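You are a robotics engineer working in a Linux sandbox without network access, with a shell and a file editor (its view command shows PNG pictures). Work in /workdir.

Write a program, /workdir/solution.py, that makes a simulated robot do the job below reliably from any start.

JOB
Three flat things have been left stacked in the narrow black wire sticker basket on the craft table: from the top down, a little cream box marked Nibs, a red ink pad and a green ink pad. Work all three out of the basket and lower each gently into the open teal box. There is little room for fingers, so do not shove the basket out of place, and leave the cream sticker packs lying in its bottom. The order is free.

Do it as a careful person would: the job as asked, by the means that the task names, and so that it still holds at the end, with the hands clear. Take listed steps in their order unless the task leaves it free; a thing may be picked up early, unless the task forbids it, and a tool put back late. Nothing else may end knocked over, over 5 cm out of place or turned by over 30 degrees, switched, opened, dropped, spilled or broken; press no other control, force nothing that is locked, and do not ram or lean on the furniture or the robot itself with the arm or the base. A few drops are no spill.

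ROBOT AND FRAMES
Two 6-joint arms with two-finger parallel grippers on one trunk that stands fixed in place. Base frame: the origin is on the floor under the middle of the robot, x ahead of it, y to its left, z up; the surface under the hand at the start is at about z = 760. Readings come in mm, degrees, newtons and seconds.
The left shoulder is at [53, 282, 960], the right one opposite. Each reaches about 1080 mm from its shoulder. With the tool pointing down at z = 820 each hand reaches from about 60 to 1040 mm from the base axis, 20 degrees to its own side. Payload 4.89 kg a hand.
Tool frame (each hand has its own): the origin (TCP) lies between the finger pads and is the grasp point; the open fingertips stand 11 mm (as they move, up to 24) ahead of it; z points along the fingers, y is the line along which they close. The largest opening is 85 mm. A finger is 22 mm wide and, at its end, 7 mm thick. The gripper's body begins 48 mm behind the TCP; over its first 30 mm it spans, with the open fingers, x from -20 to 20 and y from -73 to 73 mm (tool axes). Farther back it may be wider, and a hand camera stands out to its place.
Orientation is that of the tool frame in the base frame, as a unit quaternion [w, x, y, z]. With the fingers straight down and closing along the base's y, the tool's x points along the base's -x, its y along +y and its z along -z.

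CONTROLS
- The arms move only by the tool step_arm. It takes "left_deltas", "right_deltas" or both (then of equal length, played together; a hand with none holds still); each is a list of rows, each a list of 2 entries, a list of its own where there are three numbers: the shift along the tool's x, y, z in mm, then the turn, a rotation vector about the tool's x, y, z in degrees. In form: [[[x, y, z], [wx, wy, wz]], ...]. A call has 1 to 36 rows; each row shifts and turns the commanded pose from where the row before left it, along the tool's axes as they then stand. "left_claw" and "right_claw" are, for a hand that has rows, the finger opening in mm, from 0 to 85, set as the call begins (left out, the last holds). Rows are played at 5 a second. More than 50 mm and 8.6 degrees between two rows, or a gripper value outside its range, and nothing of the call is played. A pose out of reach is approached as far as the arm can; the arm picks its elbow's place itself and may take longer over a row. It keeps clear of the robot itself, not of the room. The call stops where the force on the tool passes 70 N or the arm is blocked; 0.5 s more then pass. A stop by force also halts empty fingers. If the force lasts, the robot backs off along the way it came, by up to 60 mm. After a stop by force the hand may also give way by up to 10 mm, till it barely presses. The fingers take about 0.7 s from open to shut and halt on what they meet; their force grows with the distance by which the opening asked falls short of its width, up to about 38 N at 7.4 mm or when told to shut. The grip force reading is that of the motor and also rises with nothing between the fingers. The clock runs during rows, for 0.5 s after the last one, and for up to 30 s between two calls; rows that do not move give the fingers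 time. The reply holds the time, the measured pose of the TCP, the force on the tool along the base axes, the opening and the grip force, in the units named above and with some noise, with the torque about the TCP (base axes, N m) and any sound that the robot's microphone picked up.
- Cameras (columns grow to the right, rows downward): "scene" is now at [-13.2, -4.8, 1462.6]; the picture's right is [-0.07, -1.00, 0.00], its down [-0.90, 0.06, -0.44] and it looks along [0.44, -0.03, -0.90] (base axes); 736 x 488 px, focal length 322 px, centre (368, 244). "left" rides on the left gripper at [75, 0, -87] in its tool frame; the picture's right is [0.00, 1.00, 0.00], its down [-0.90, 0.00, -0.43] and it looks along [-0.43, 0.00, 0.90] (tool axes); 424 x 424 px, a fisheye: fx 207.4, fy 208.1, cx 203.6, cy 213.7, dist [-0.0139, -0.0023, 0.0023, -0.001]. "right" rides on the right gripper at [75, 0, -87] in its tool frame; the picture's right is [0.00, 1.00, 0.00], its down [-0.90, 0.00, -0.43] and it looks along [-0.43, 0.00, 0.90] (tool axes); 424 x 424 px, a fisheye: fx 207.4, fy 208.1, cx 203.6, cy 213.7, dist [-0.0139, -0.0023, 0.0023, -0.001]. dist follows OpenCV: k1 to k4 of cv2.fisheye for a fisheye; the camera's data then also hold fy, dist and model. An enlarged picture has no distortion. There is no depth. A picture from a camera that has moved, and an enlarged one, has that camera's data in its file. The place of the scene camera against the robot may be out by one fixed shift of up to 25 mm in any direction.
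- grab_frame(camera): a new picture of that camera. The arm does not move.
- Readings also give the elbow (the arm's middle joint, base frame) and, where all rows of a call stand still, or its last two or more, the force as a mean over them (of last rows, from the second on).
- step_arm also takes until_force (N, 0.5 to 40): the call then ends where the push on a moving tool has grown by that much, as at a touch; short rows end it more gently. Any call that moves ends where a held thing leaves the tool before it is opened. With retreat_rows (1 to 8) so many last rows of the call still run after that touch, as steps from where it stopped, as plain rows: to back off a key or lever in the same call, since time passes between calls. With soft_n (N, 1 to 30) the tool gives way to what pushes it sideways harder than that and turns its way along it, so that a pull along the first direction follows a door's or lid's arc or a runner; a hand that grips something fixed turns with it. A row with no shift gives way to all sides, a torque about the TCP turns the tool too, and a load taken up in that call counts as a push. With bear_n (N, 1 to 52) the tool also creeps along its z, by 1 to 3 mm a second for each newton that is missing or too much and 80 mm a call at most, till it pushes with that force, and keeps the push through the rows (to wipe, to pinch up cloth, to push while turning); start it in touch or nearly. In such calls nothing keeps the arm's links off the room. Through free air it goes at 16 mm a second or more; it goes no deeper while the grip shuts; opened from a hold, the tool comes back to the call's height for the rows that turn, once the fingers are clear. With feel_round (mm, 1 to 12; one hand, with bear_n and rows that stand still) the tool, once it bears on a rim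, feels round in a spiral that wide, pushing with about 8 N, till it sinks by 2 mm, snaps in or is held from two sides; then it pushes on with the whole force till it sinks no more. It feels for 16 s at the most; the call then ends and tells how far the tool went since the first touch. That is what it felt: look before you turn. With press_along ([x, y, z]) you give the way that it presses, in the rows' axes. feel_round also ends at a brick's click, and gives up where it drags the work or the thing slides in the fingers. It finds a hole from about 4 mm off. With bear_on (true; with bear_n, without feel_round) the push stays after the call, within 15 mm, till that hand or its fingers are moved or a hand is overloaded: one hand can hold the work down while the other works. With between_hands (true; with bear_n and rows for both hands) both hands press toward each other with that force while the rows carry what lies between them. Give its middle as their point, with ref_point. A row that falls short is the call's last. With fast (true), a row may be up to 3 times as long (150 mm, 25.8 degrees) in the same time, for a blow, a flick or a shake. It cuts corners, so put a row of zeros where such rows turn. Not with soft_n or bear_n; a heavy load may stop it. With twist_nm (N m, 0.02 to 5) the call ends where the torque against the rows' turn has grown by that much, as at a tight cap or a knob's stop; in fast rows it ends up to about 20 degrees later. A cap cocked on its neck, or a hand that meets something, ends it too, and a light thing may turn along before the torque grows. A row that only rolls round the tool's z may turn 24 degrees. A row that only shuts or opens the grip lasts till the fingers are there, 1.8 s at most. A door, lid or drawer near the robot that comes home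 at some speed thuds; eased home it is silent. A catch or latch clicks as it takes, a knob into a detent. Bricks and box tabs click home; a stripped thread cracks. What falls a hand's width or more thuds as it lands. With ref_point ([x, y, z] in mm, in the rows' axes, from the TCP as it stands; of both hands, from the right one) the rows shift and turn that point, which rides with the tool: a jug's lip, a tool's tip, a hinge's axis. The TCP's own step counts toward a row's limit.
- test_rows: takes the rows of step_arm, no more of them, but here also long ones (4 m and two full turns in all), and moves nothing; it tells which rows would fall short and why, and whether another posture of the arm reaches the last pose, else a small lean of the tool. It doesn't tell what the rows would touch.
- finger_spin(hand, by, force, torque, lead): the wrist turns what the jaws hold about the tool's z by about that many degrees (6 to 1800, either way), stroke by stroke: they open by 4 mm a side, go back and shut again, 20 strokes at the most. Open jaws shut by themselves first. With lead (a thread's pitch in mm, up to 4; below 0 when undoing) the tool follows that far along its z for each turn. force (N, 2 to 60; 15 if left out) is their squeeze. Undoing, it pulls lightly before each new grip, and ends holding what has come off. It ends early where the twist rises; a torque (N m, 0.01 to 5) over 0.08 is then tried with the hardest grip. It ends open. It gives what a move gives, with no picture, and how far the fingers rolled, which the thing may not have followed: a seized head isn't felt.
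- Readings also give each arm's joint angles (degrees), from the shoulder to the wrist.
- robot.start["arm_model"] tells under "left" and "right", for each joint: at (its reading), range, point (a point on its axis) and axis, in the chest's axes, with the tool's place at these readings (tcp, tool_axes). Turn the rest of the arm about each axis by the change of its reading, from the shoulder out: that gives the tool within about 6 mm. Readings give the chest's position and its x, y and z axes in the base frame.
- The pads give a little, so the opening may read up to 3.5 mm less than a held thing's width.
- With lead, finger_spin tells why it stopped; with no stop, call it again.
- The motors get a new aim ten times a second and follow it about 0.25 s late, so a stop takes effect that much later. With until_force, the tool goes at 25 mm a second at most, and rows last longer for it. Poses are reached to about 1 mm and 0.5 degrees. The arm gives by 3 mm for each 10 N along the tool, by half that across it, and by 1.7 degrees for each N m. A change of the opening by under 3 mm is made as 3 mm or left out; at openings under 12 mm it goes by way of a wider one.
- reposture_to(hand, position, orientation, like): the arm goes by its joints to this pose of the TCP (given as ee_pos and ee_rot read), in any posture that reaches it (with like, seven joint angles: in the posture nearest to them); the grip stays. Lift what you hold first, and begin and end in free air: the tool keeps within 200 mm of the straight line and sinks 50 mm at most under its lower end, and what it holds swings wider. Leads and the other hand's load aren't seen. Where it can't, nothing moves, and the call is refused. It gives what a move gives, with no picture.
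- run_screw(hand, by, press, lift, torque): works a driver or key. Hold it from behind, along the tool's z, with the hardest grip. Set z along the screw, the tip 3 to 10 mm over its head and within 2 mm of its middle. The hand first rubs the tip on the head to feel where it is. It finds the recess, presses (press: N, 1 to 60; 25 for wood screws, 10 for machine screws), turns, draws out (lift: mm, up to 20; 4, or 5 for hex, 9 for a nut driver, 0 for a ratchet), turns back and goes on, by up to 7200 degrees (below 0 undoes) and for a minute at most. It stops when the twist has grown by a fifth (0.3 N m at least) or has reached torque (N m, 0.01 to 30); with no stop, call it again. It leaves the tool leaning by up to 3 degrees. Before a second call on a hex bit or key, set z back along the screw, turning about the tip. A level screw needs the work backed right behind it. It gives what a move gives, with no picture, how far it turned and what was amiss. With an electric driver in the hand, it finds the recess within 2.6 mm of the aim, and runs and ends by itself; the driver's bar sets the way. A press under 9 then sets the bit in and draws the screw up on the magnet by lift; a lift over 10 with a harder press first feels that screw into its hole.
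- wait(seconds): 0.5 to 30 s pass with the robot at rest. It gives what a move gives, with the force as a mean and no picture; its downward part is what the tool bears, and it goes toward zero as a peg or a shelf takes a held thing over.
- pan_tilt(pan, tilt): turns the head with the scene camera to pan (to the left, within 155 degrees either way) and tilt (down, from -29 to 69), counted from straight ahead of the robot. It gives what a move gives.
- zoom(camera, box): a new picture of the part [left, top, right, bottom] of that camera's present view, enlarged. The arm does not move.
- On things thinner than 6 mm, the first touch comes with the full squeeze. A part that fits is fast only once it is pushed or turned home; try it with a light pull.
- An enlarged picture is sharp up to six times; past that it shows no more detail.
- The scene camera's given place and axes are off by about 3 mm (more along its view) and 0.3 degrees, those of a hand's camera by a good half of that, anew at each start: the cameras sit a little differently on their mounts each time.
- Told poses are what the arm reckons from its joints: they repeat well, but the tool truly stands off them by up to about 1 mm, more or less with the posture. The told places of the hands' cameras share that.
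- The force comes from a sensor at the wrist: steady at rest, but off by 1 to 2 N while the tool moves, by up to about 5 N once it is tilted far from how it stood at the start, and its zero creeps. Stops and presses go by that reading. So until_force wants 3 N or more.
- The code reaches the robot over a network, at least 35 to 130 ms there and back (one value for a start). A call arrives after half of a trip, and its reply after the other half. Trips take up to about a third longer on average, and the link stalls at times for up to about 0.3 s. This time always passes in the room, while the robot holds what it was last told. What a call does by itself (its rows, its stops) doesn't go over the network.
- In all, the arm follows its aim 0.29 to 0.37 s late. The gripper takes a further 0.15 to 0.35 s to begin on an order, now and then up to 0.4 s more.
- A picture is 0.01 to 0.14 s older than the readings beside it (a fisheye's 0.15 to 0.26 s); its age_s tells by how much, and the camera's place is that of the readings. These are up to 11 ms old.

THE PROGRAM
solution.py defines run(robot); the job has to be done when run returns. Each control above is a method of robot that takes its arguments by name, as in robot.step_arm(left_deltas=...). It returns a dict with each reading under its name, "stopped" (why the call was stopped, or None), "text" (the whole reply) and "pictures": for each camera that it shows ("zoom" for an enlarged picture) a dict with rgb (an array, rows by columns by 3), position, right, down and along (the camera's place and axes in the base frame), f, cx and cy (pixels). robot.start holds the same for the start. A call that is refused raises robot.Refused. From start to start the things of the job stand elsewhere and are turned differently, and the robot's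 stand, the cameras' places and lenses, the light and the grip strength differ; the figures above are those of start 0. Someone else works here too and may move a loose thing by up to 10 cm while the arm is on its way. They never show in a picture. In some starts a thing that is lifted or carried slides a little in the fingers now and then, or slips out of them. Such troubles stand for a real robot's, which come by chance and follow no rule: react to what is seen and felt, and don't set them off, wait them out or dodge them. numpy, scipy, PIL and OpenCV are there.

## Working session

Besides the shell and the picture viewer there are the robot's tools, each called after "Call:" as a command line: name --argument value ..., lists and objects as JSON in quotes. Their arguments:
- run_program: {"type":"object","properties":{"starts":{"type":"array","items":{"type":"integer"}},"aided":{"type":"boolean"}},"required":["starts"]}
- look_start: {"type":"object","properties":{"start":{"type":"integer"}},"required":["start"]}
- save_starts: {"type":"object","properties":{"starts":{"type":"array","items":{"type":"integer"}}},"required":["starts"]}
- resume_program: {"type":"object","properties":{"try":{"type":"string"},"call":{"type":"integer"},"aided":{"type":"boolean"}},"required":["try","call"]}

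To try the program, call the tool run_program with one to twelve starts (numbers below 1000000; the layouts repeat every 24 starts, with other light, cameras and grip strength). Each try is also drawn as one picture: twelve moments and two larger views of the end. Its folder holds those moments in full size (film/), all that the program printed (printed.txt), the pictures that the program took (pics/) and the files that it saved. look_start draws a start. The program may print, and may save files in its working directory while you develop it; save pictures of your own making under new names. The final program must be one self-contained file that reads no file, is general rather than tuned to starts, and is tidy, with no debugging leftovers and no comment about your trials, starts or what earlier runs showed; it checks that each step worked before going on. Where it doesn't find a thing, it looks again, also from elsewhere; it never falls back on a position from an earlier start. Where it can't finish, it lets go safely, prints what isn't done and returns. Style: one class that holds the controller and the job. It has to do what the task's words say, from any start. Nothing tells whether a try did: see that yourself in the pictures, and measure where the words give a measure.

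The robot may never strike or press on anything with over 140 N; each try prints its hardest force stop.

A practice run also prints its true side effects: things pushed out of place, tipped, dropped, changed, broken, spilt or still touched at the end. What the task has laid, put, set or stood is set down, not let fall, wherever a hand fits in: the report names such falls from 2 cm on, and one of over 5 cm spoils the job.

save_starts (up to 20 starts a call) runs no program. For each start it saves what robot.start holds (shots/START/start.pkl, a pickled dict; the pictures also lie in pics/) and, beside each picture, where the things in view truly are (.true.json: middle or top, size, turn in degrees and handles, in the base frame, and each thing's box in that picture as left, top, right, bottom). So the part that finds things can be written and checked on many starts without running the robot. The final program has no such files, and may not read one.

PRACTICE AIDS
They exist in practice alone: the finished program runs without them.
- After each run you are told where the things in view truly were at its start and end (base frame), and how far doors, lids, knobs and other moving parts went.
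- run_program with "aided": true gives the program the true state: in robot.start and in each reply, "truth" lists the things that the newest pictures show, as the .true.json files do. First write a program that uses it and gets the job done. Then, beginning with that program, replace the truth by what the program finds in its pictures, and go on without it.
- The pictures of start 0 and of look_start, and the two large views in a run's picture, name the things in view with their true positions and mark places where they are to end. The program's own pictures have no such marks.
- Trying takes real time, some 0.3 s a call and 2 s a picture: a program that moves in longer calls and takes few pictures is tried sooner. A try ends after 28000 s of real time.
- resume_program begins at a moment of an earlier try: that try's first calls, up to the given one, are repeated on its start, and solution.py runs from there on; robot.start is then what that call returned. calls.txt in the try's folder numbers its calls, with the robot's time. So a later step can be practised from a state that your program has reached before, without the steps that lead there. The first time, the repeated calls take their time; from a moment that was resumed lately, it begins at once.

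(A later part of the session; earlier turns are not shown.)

View /workdir/runs/061_start253/film.png

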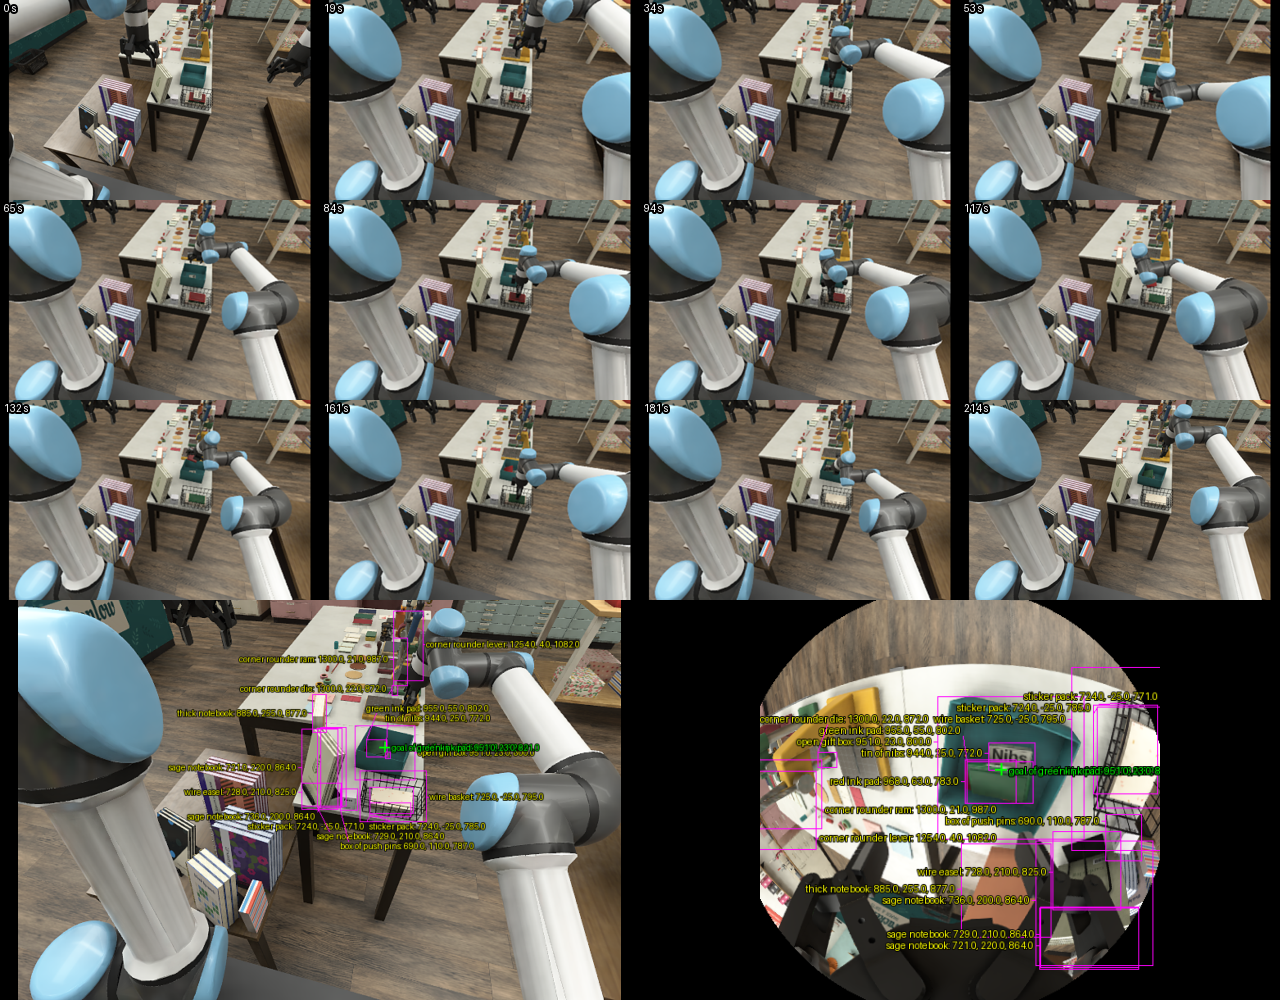

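View /workdir/runs/061_start262/film.png

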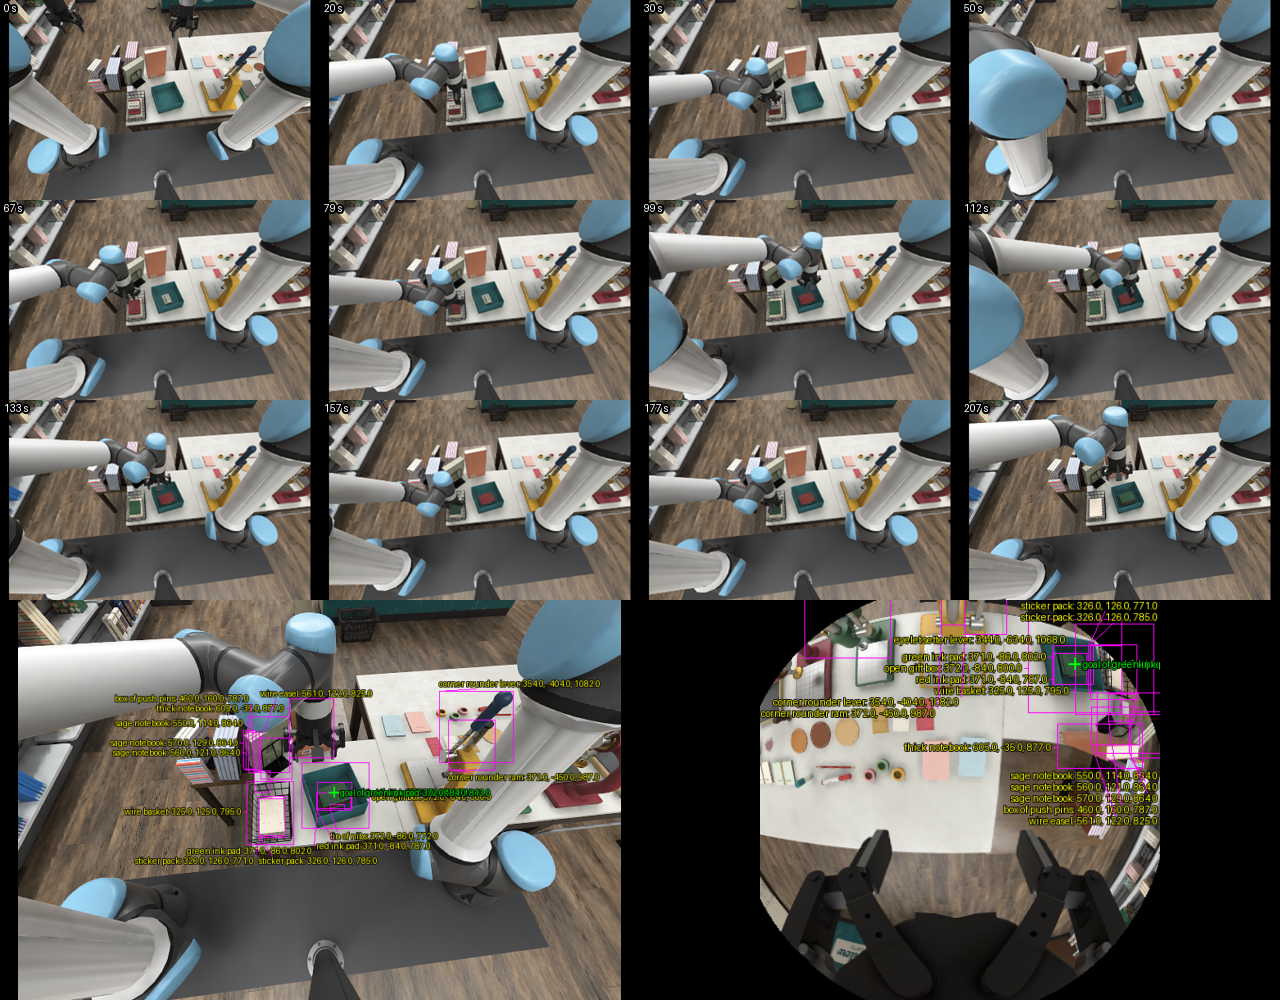

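```bash
cd /workdir; ls runs/061_start253/pics | tr '\n' ' '; echo; cat mont.py; cut -c1-170 runs/061_start253/calls.txt | sed -n 55,140p
```

```text
000_left.json 000_left.png 000_right.json 000_right.png 000_scene.json 000_scene.png 003_scene.json 003_scene.png 005_left.json 005_left.png 008_left.json 008_left.png 014_right.json 014_right.png 017_right.json 017_right.png 020_right.json 020_right.png 022_right.json 022_right.png 024_right.json 024_right.png 033_right.json 033_right.png 038_right.json 038_right.png 046_right.json 046_right.png 049_right.json 049_right.png 051_right.json 051_right.png 053_right.json 053_right.png 055_right.json 055_right.png 058_right.json 058_right.png 067_right.json 067_right.png 075_right.json 075_right.png 077_right.json 077_right.png 080_right.json 080_right.png 082_right.json 082_right.png 084_right.json 084_right.png 086_right.json 086_right.png 088_right.json 088_right.png 092_right.json 092_right.png 098_right.json 098_right.png 105_right.json 105_right.png 107_right.json 107_right.png 109_right.json 109_right.png 111_right.json 111_right.png 113_right.json 113_right.png 115_right.json 115_right.png 118_right.json 118_right.png 120_right.json 120_right.png 122_right.json 122_right.png 130_right.json 130_right.png 135_right.json 135_right.png 142_right.json 142_right.png 144_right.json 144_right.png 146_right.json 146_right.png 149_right.json 149_right.png 151_right.json 151_right.png 153_right.json 153_right.png 162_right.json 162_right.png 
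import pickle,sys,numpy as np,cv2
r=sys.argv[1]; idx=[int(a) for a in sys.argv[2:]]
P=pickle.load(open(f'runs/{r}/pics.pkl','rb'))
ims=[cv2.resize(P[i]['pic']['rgb'],(424,424)) for i in idx]
while len(ims)%3: ims.append(np.zeros_like(ims[0]))
im=np.vstack([np.hstack(ims[k:k+3]) for k in range(0,len(ims),3)])
cv2.imwrite('m.png',im[...,::-1]); print([(i,P[i]['t']) for i in idx], len(P))
55 92.7 s step_arm
56 94.4 s step_arm
57 100.3 s step_arm
58 101.4 s step_arm
59 104.2 s step_arm
60 104.3 s grab_frame
61 105.5 s step_arm
62 105.5 s grab_frame
63 106.6 s step_arm
64 106.7 s grab_frame
65 107.8 s step_arm
66 107.9 s grab_frame
67 109.4 s step_arm
68 109.5 s grab_frame
69 110.6 s step_arm
70 110.7 s grab_frame
71 112.0 s step_arm
72 112.0 s grab_frame
73 116.8 s step_arm
74 118.0 s step_arm
75 118.1 s grab_frame
76 123.0 s step_arm
77 124.8 s step_arm
78 132.1 s step_arm
79 132.2 s grab_frame
80 133.5 s step_arm
81 135.9 s step_arm
82 137.6 s step_arm
83 138.8 s step_arm
84 141.7 s step_arm
85 141.8 s grab_frame
86 142.8 s step_arm
87 142.9 s grab_frame
88 143.9 s step_arm
89 144.0 s grab_frame
90 145.6 s step_arm
91 145.7 s grab_frame
92 146.7 s step_arm
93 146.8 s grab_frame
94 147.8 s step_arm
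95 147.9 s grab_frame
96 150.2 s step_arm
97 150.3 s grab_frame
98 151.5 s step_arm
99 151.6 s grab_frame
100 153.6 s step_arm
101 153.7 s grab_frame
102 155.3 s step_arm
103 156.4 s step_arm
104 160.6 s step_arm
105 161.8 s step_arm
106 162.8 s step_arm
107 164.9 s step_arm
108 164.9 s grab_frame
109 168.8 s step_arm
110 171.6 s step_arm
111 177.7 s step_arm
112 177.8 s grab_frame
113 178.7 s step_arm
114 181.3 s step_arm
115 183.0 s step_arm
116 184.3 s step_arm
117 187.5 s step_arm
118 187.6 s grab_frame
119 188.7 s step_arm
120 188.7 s grab_frame
121 189.8 s step_arm
122 189.8 s grab_frame
123 192.5 s step_arm
124 192.6 s grab_frame
125 193.7 s step_arm
126 193.7 s grab_frame
127 194.8 s step_arm
128 194.9 s grab_frame
129 199.4 s step_arm
130 200.7 s step_arm
131 204.1 s step_arm
132 207.8 s step_arm
133 208.8 s step_arm
134 210.1 s step_arm
135 213.0 s step_arm
136 213.0 s grab_frame
137 214.4 s step_arm
```

```bash
cd /workdir; cat > slipmont.py <<'E'
import sys,glob,cv2,numpy as np
run=sys.argv[1]; out=sys.argv[2]; lo,hi=int(sys.argv[3]),int(sys.argv[4])
fs=[f for f in sorted(glob.glob(f'runs/{run}/pics/*.png')) if 'scene' not in f and lo<=int(f.split('/')[-1][:3])<=hi]
ims=[]
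for f in fs:
    im=cv2.resize(cv2.imread(f),(254,254)); cv2.putText(im,f.split('/')[-1][:3],(2,14),0,0.5,(0,255,255),1); ims.append(im)
while len(ims)%6: ims.append(np.zeros_like(ims[0]))
cv2.imwrite(out,np.vstack([np.hstack(ims[k:k+6]) for k in range(0,len(ims),6)]))
E
python slipmont.py 061_start253 s253.png 67 170; python slipmont.py 061_start261 s261.png 50 170;  python slipmont.py 060_start249 s249.png 80 170; python slipmont.py 061_start262 s262.png 55 170; python slipmont.py 060_start243 s243.png 55 190
```

```text
(no output)
```

View /workdir/s253.png

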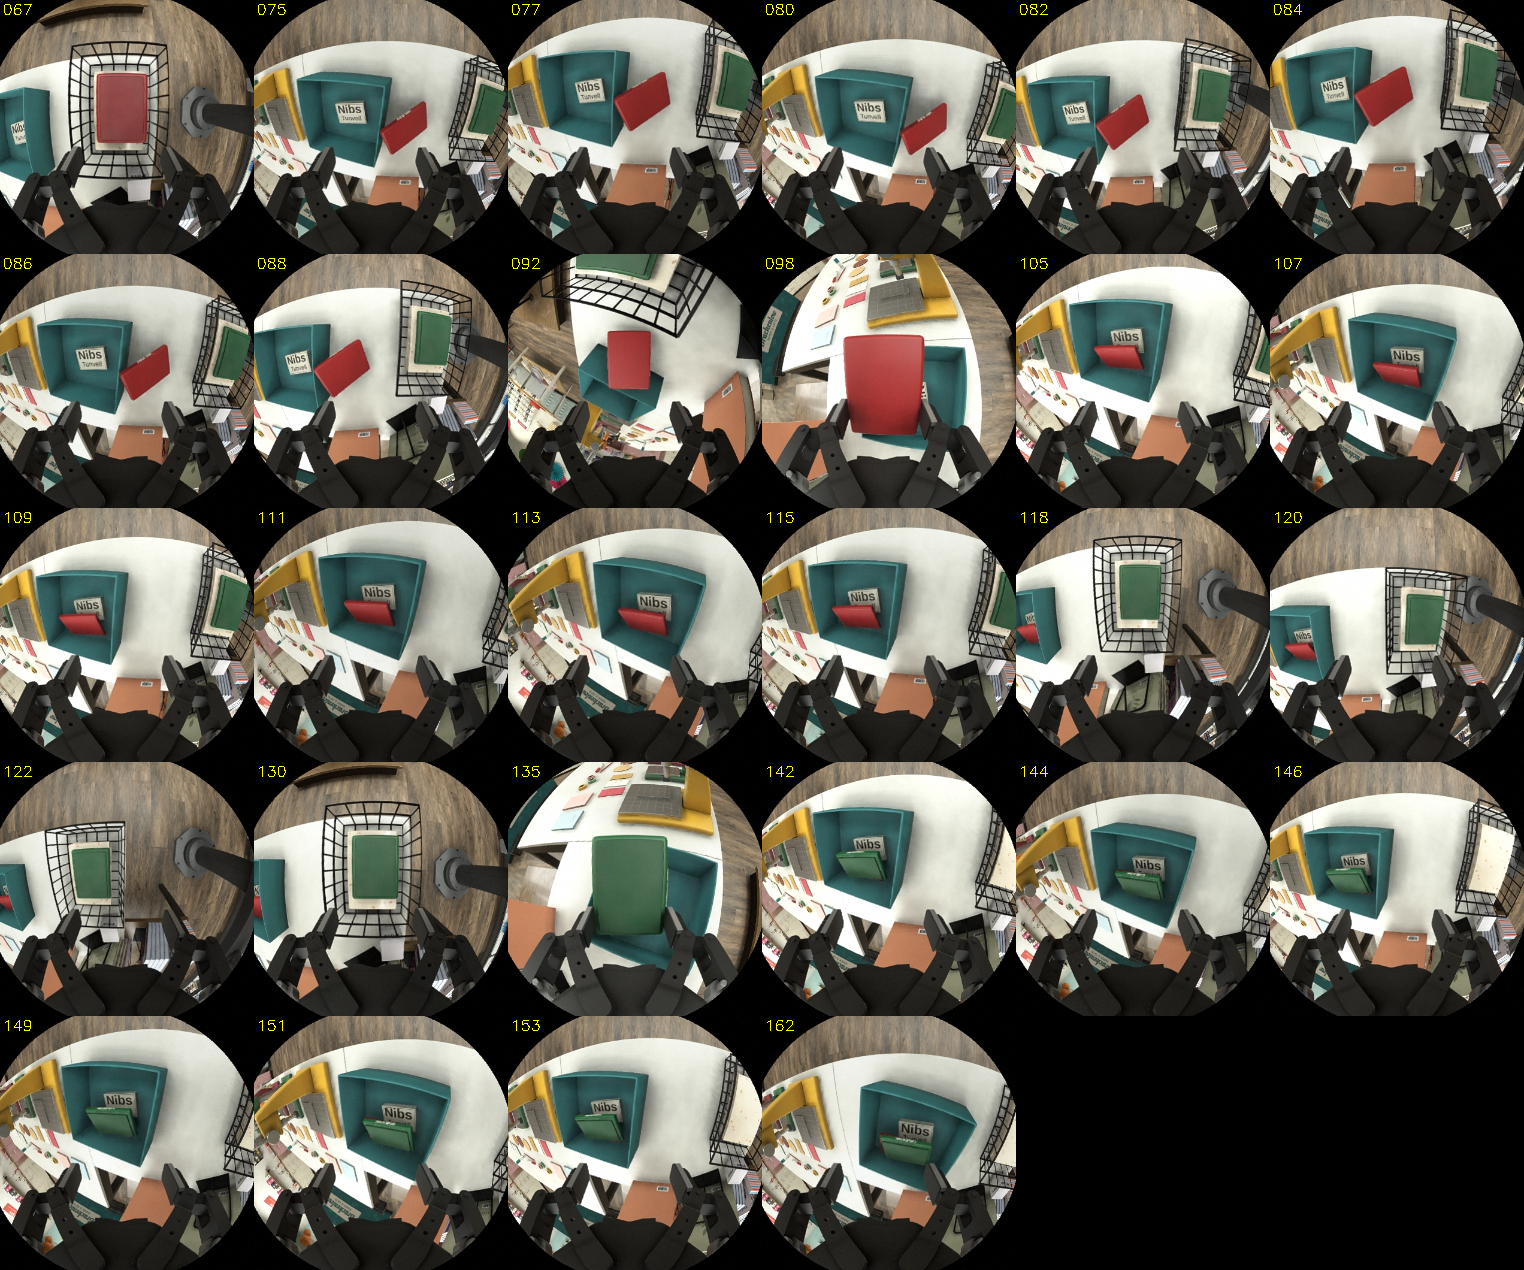

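View /workdir/s261.png

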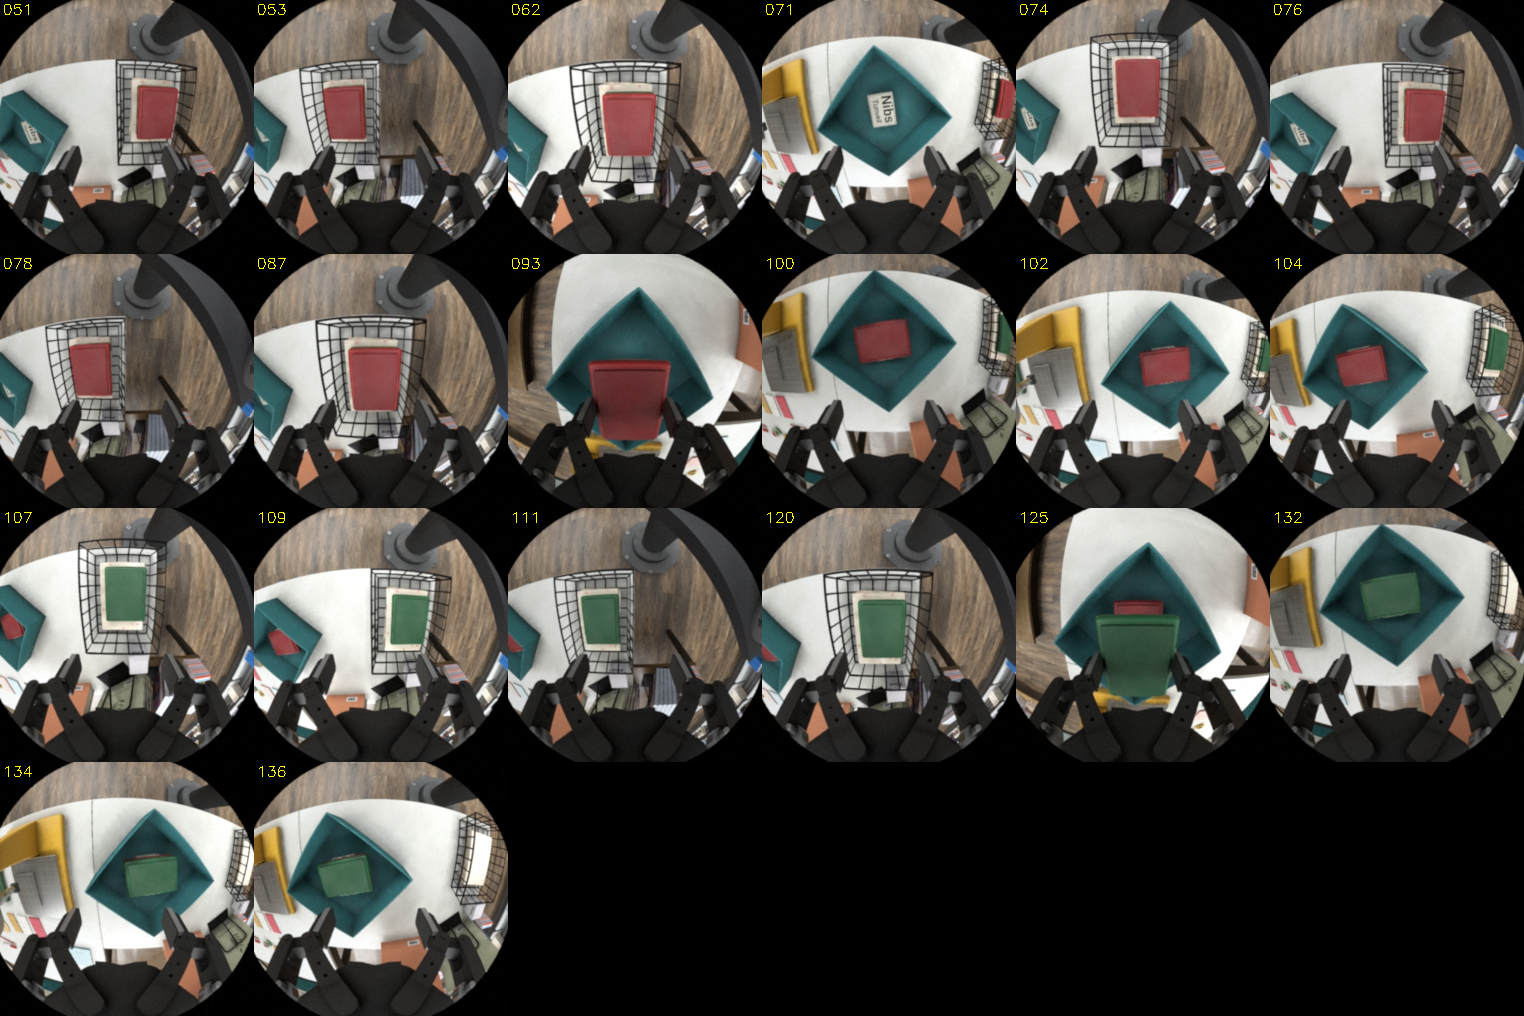

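View /workdir/s249.png

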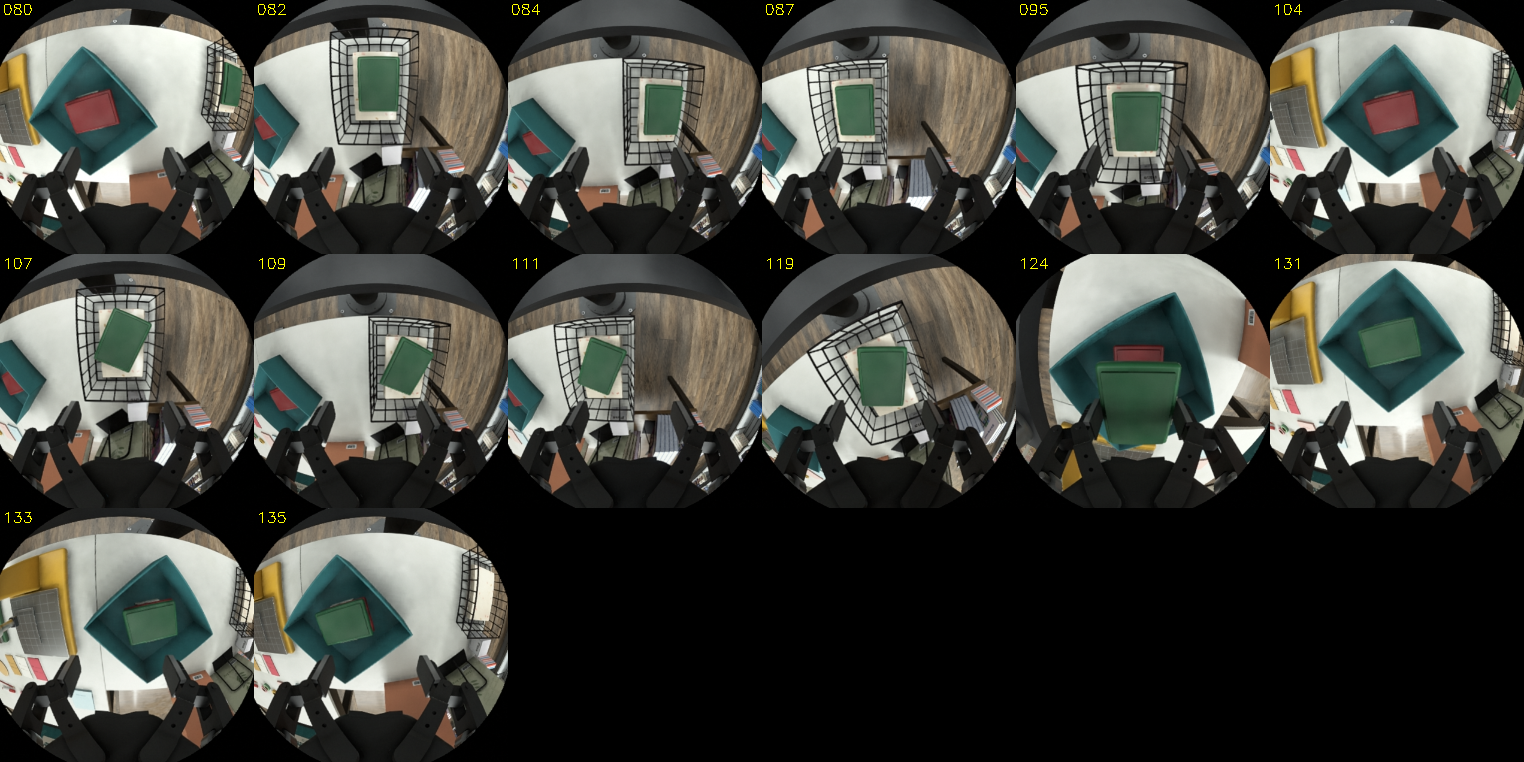

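View /workdir/s262.png

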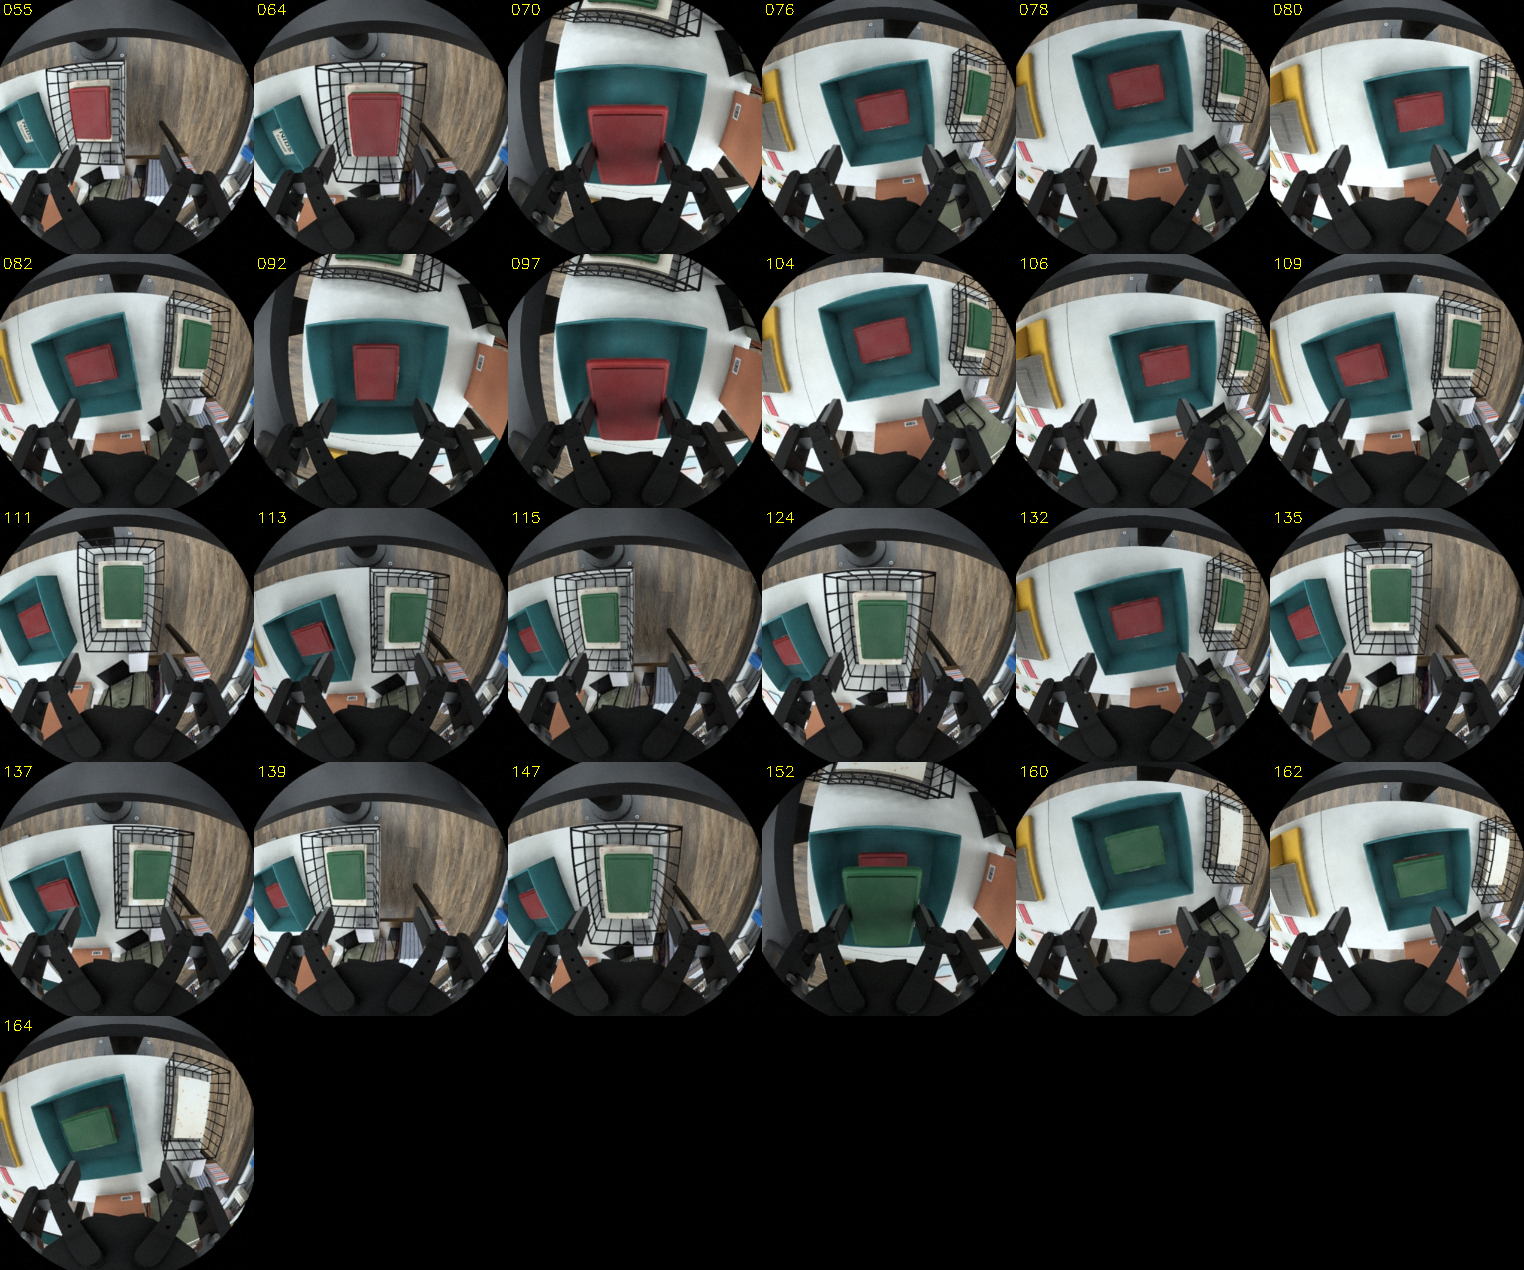

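View /workdir/s243.png

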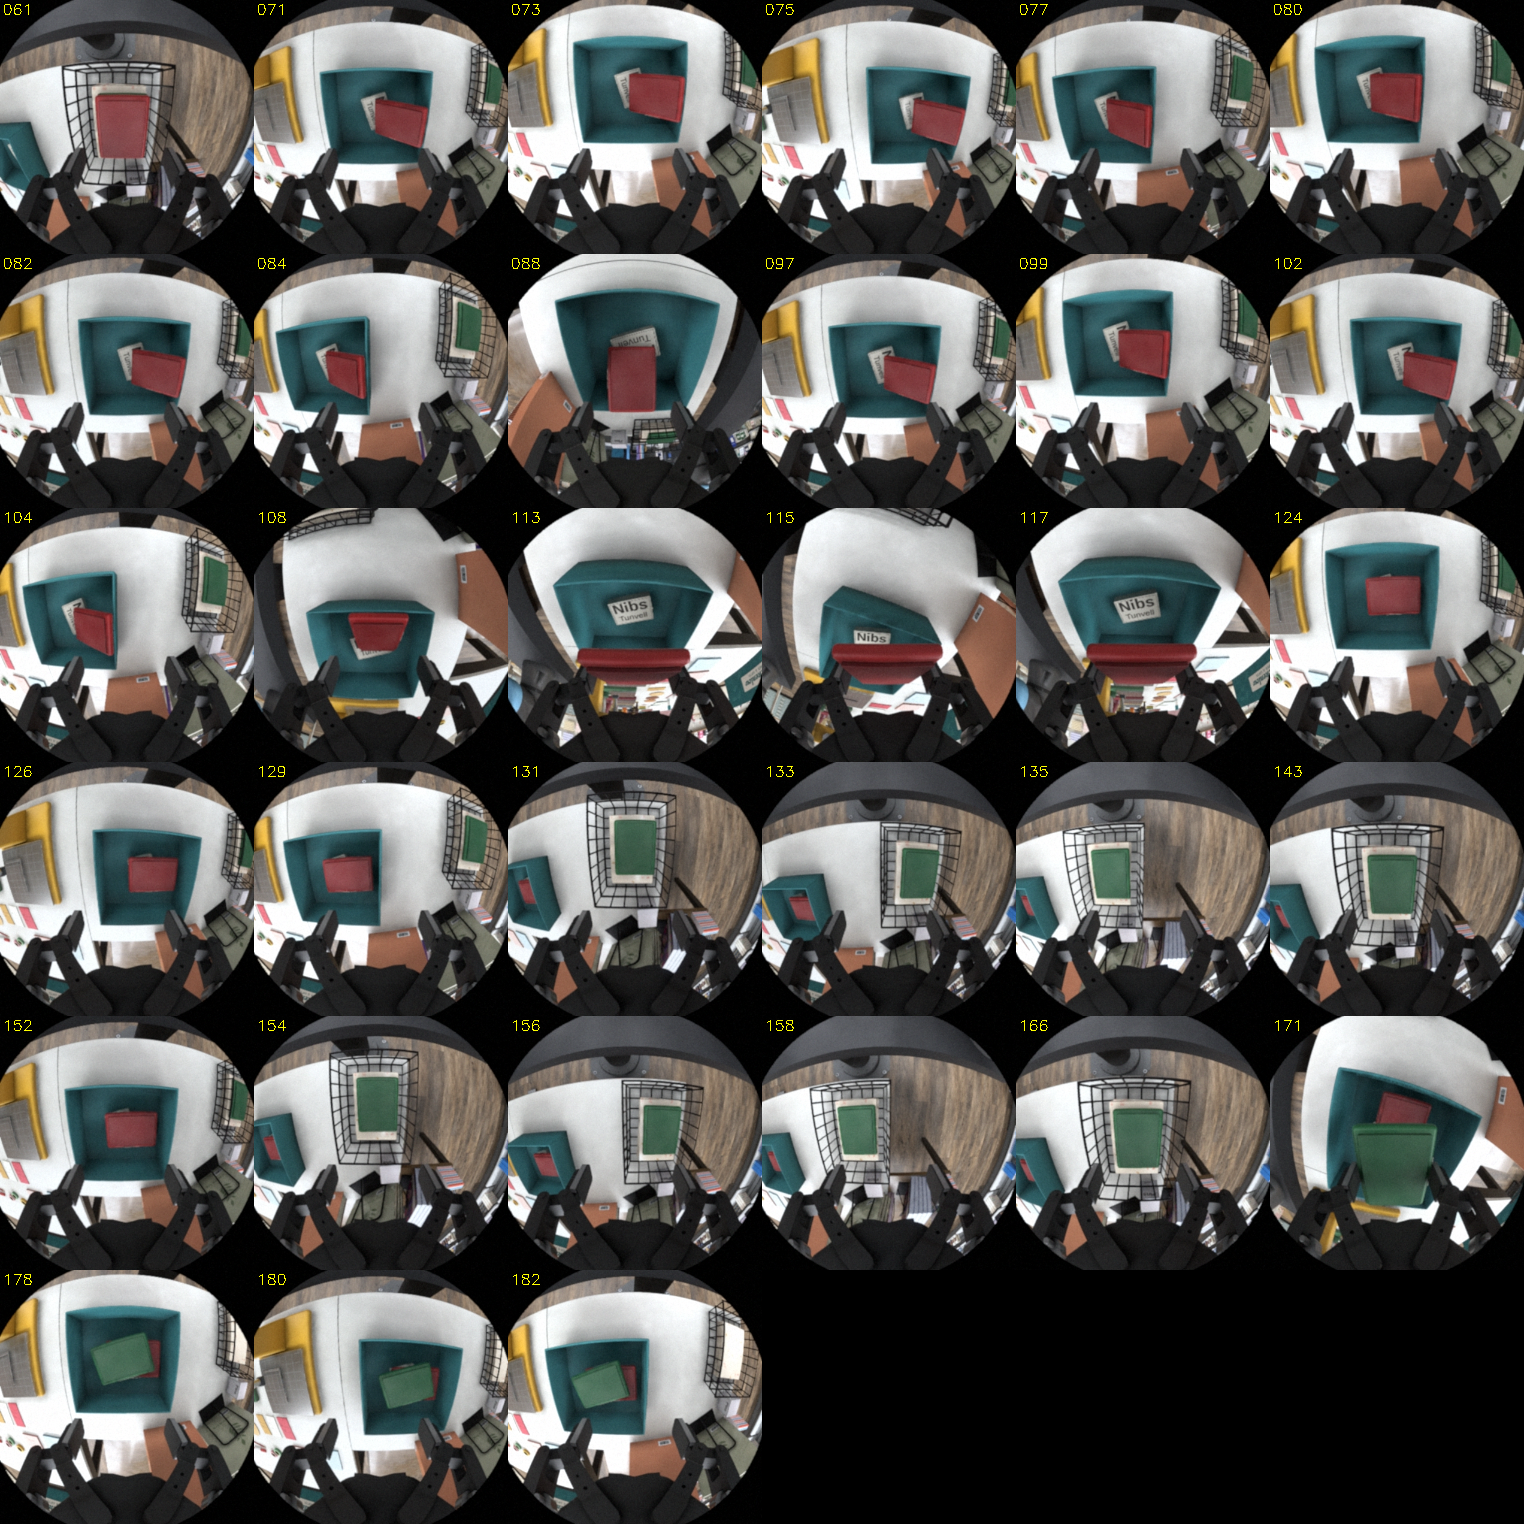

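```bash
cd /workdir; cmp solution.py runs/061_start263/solution.py && cmp solution.py runs/060_start240/solution.py && echo "solution.py is the file that was tried"; grep -c "^class " solution.py; grep -n -i "truth\|inject\|pickle\|imwrite\|open(" solution.py; cat runs/06[01]_start*/printed.txt | sort | uniq -c
```

```text
solution.py is the file that was tried
1
     24 All three things lie in the teal box.
      3 green ink pad: it slipped from the fingers; looking again
      5 red ink pad: it slipped from the fingers; looking again
```

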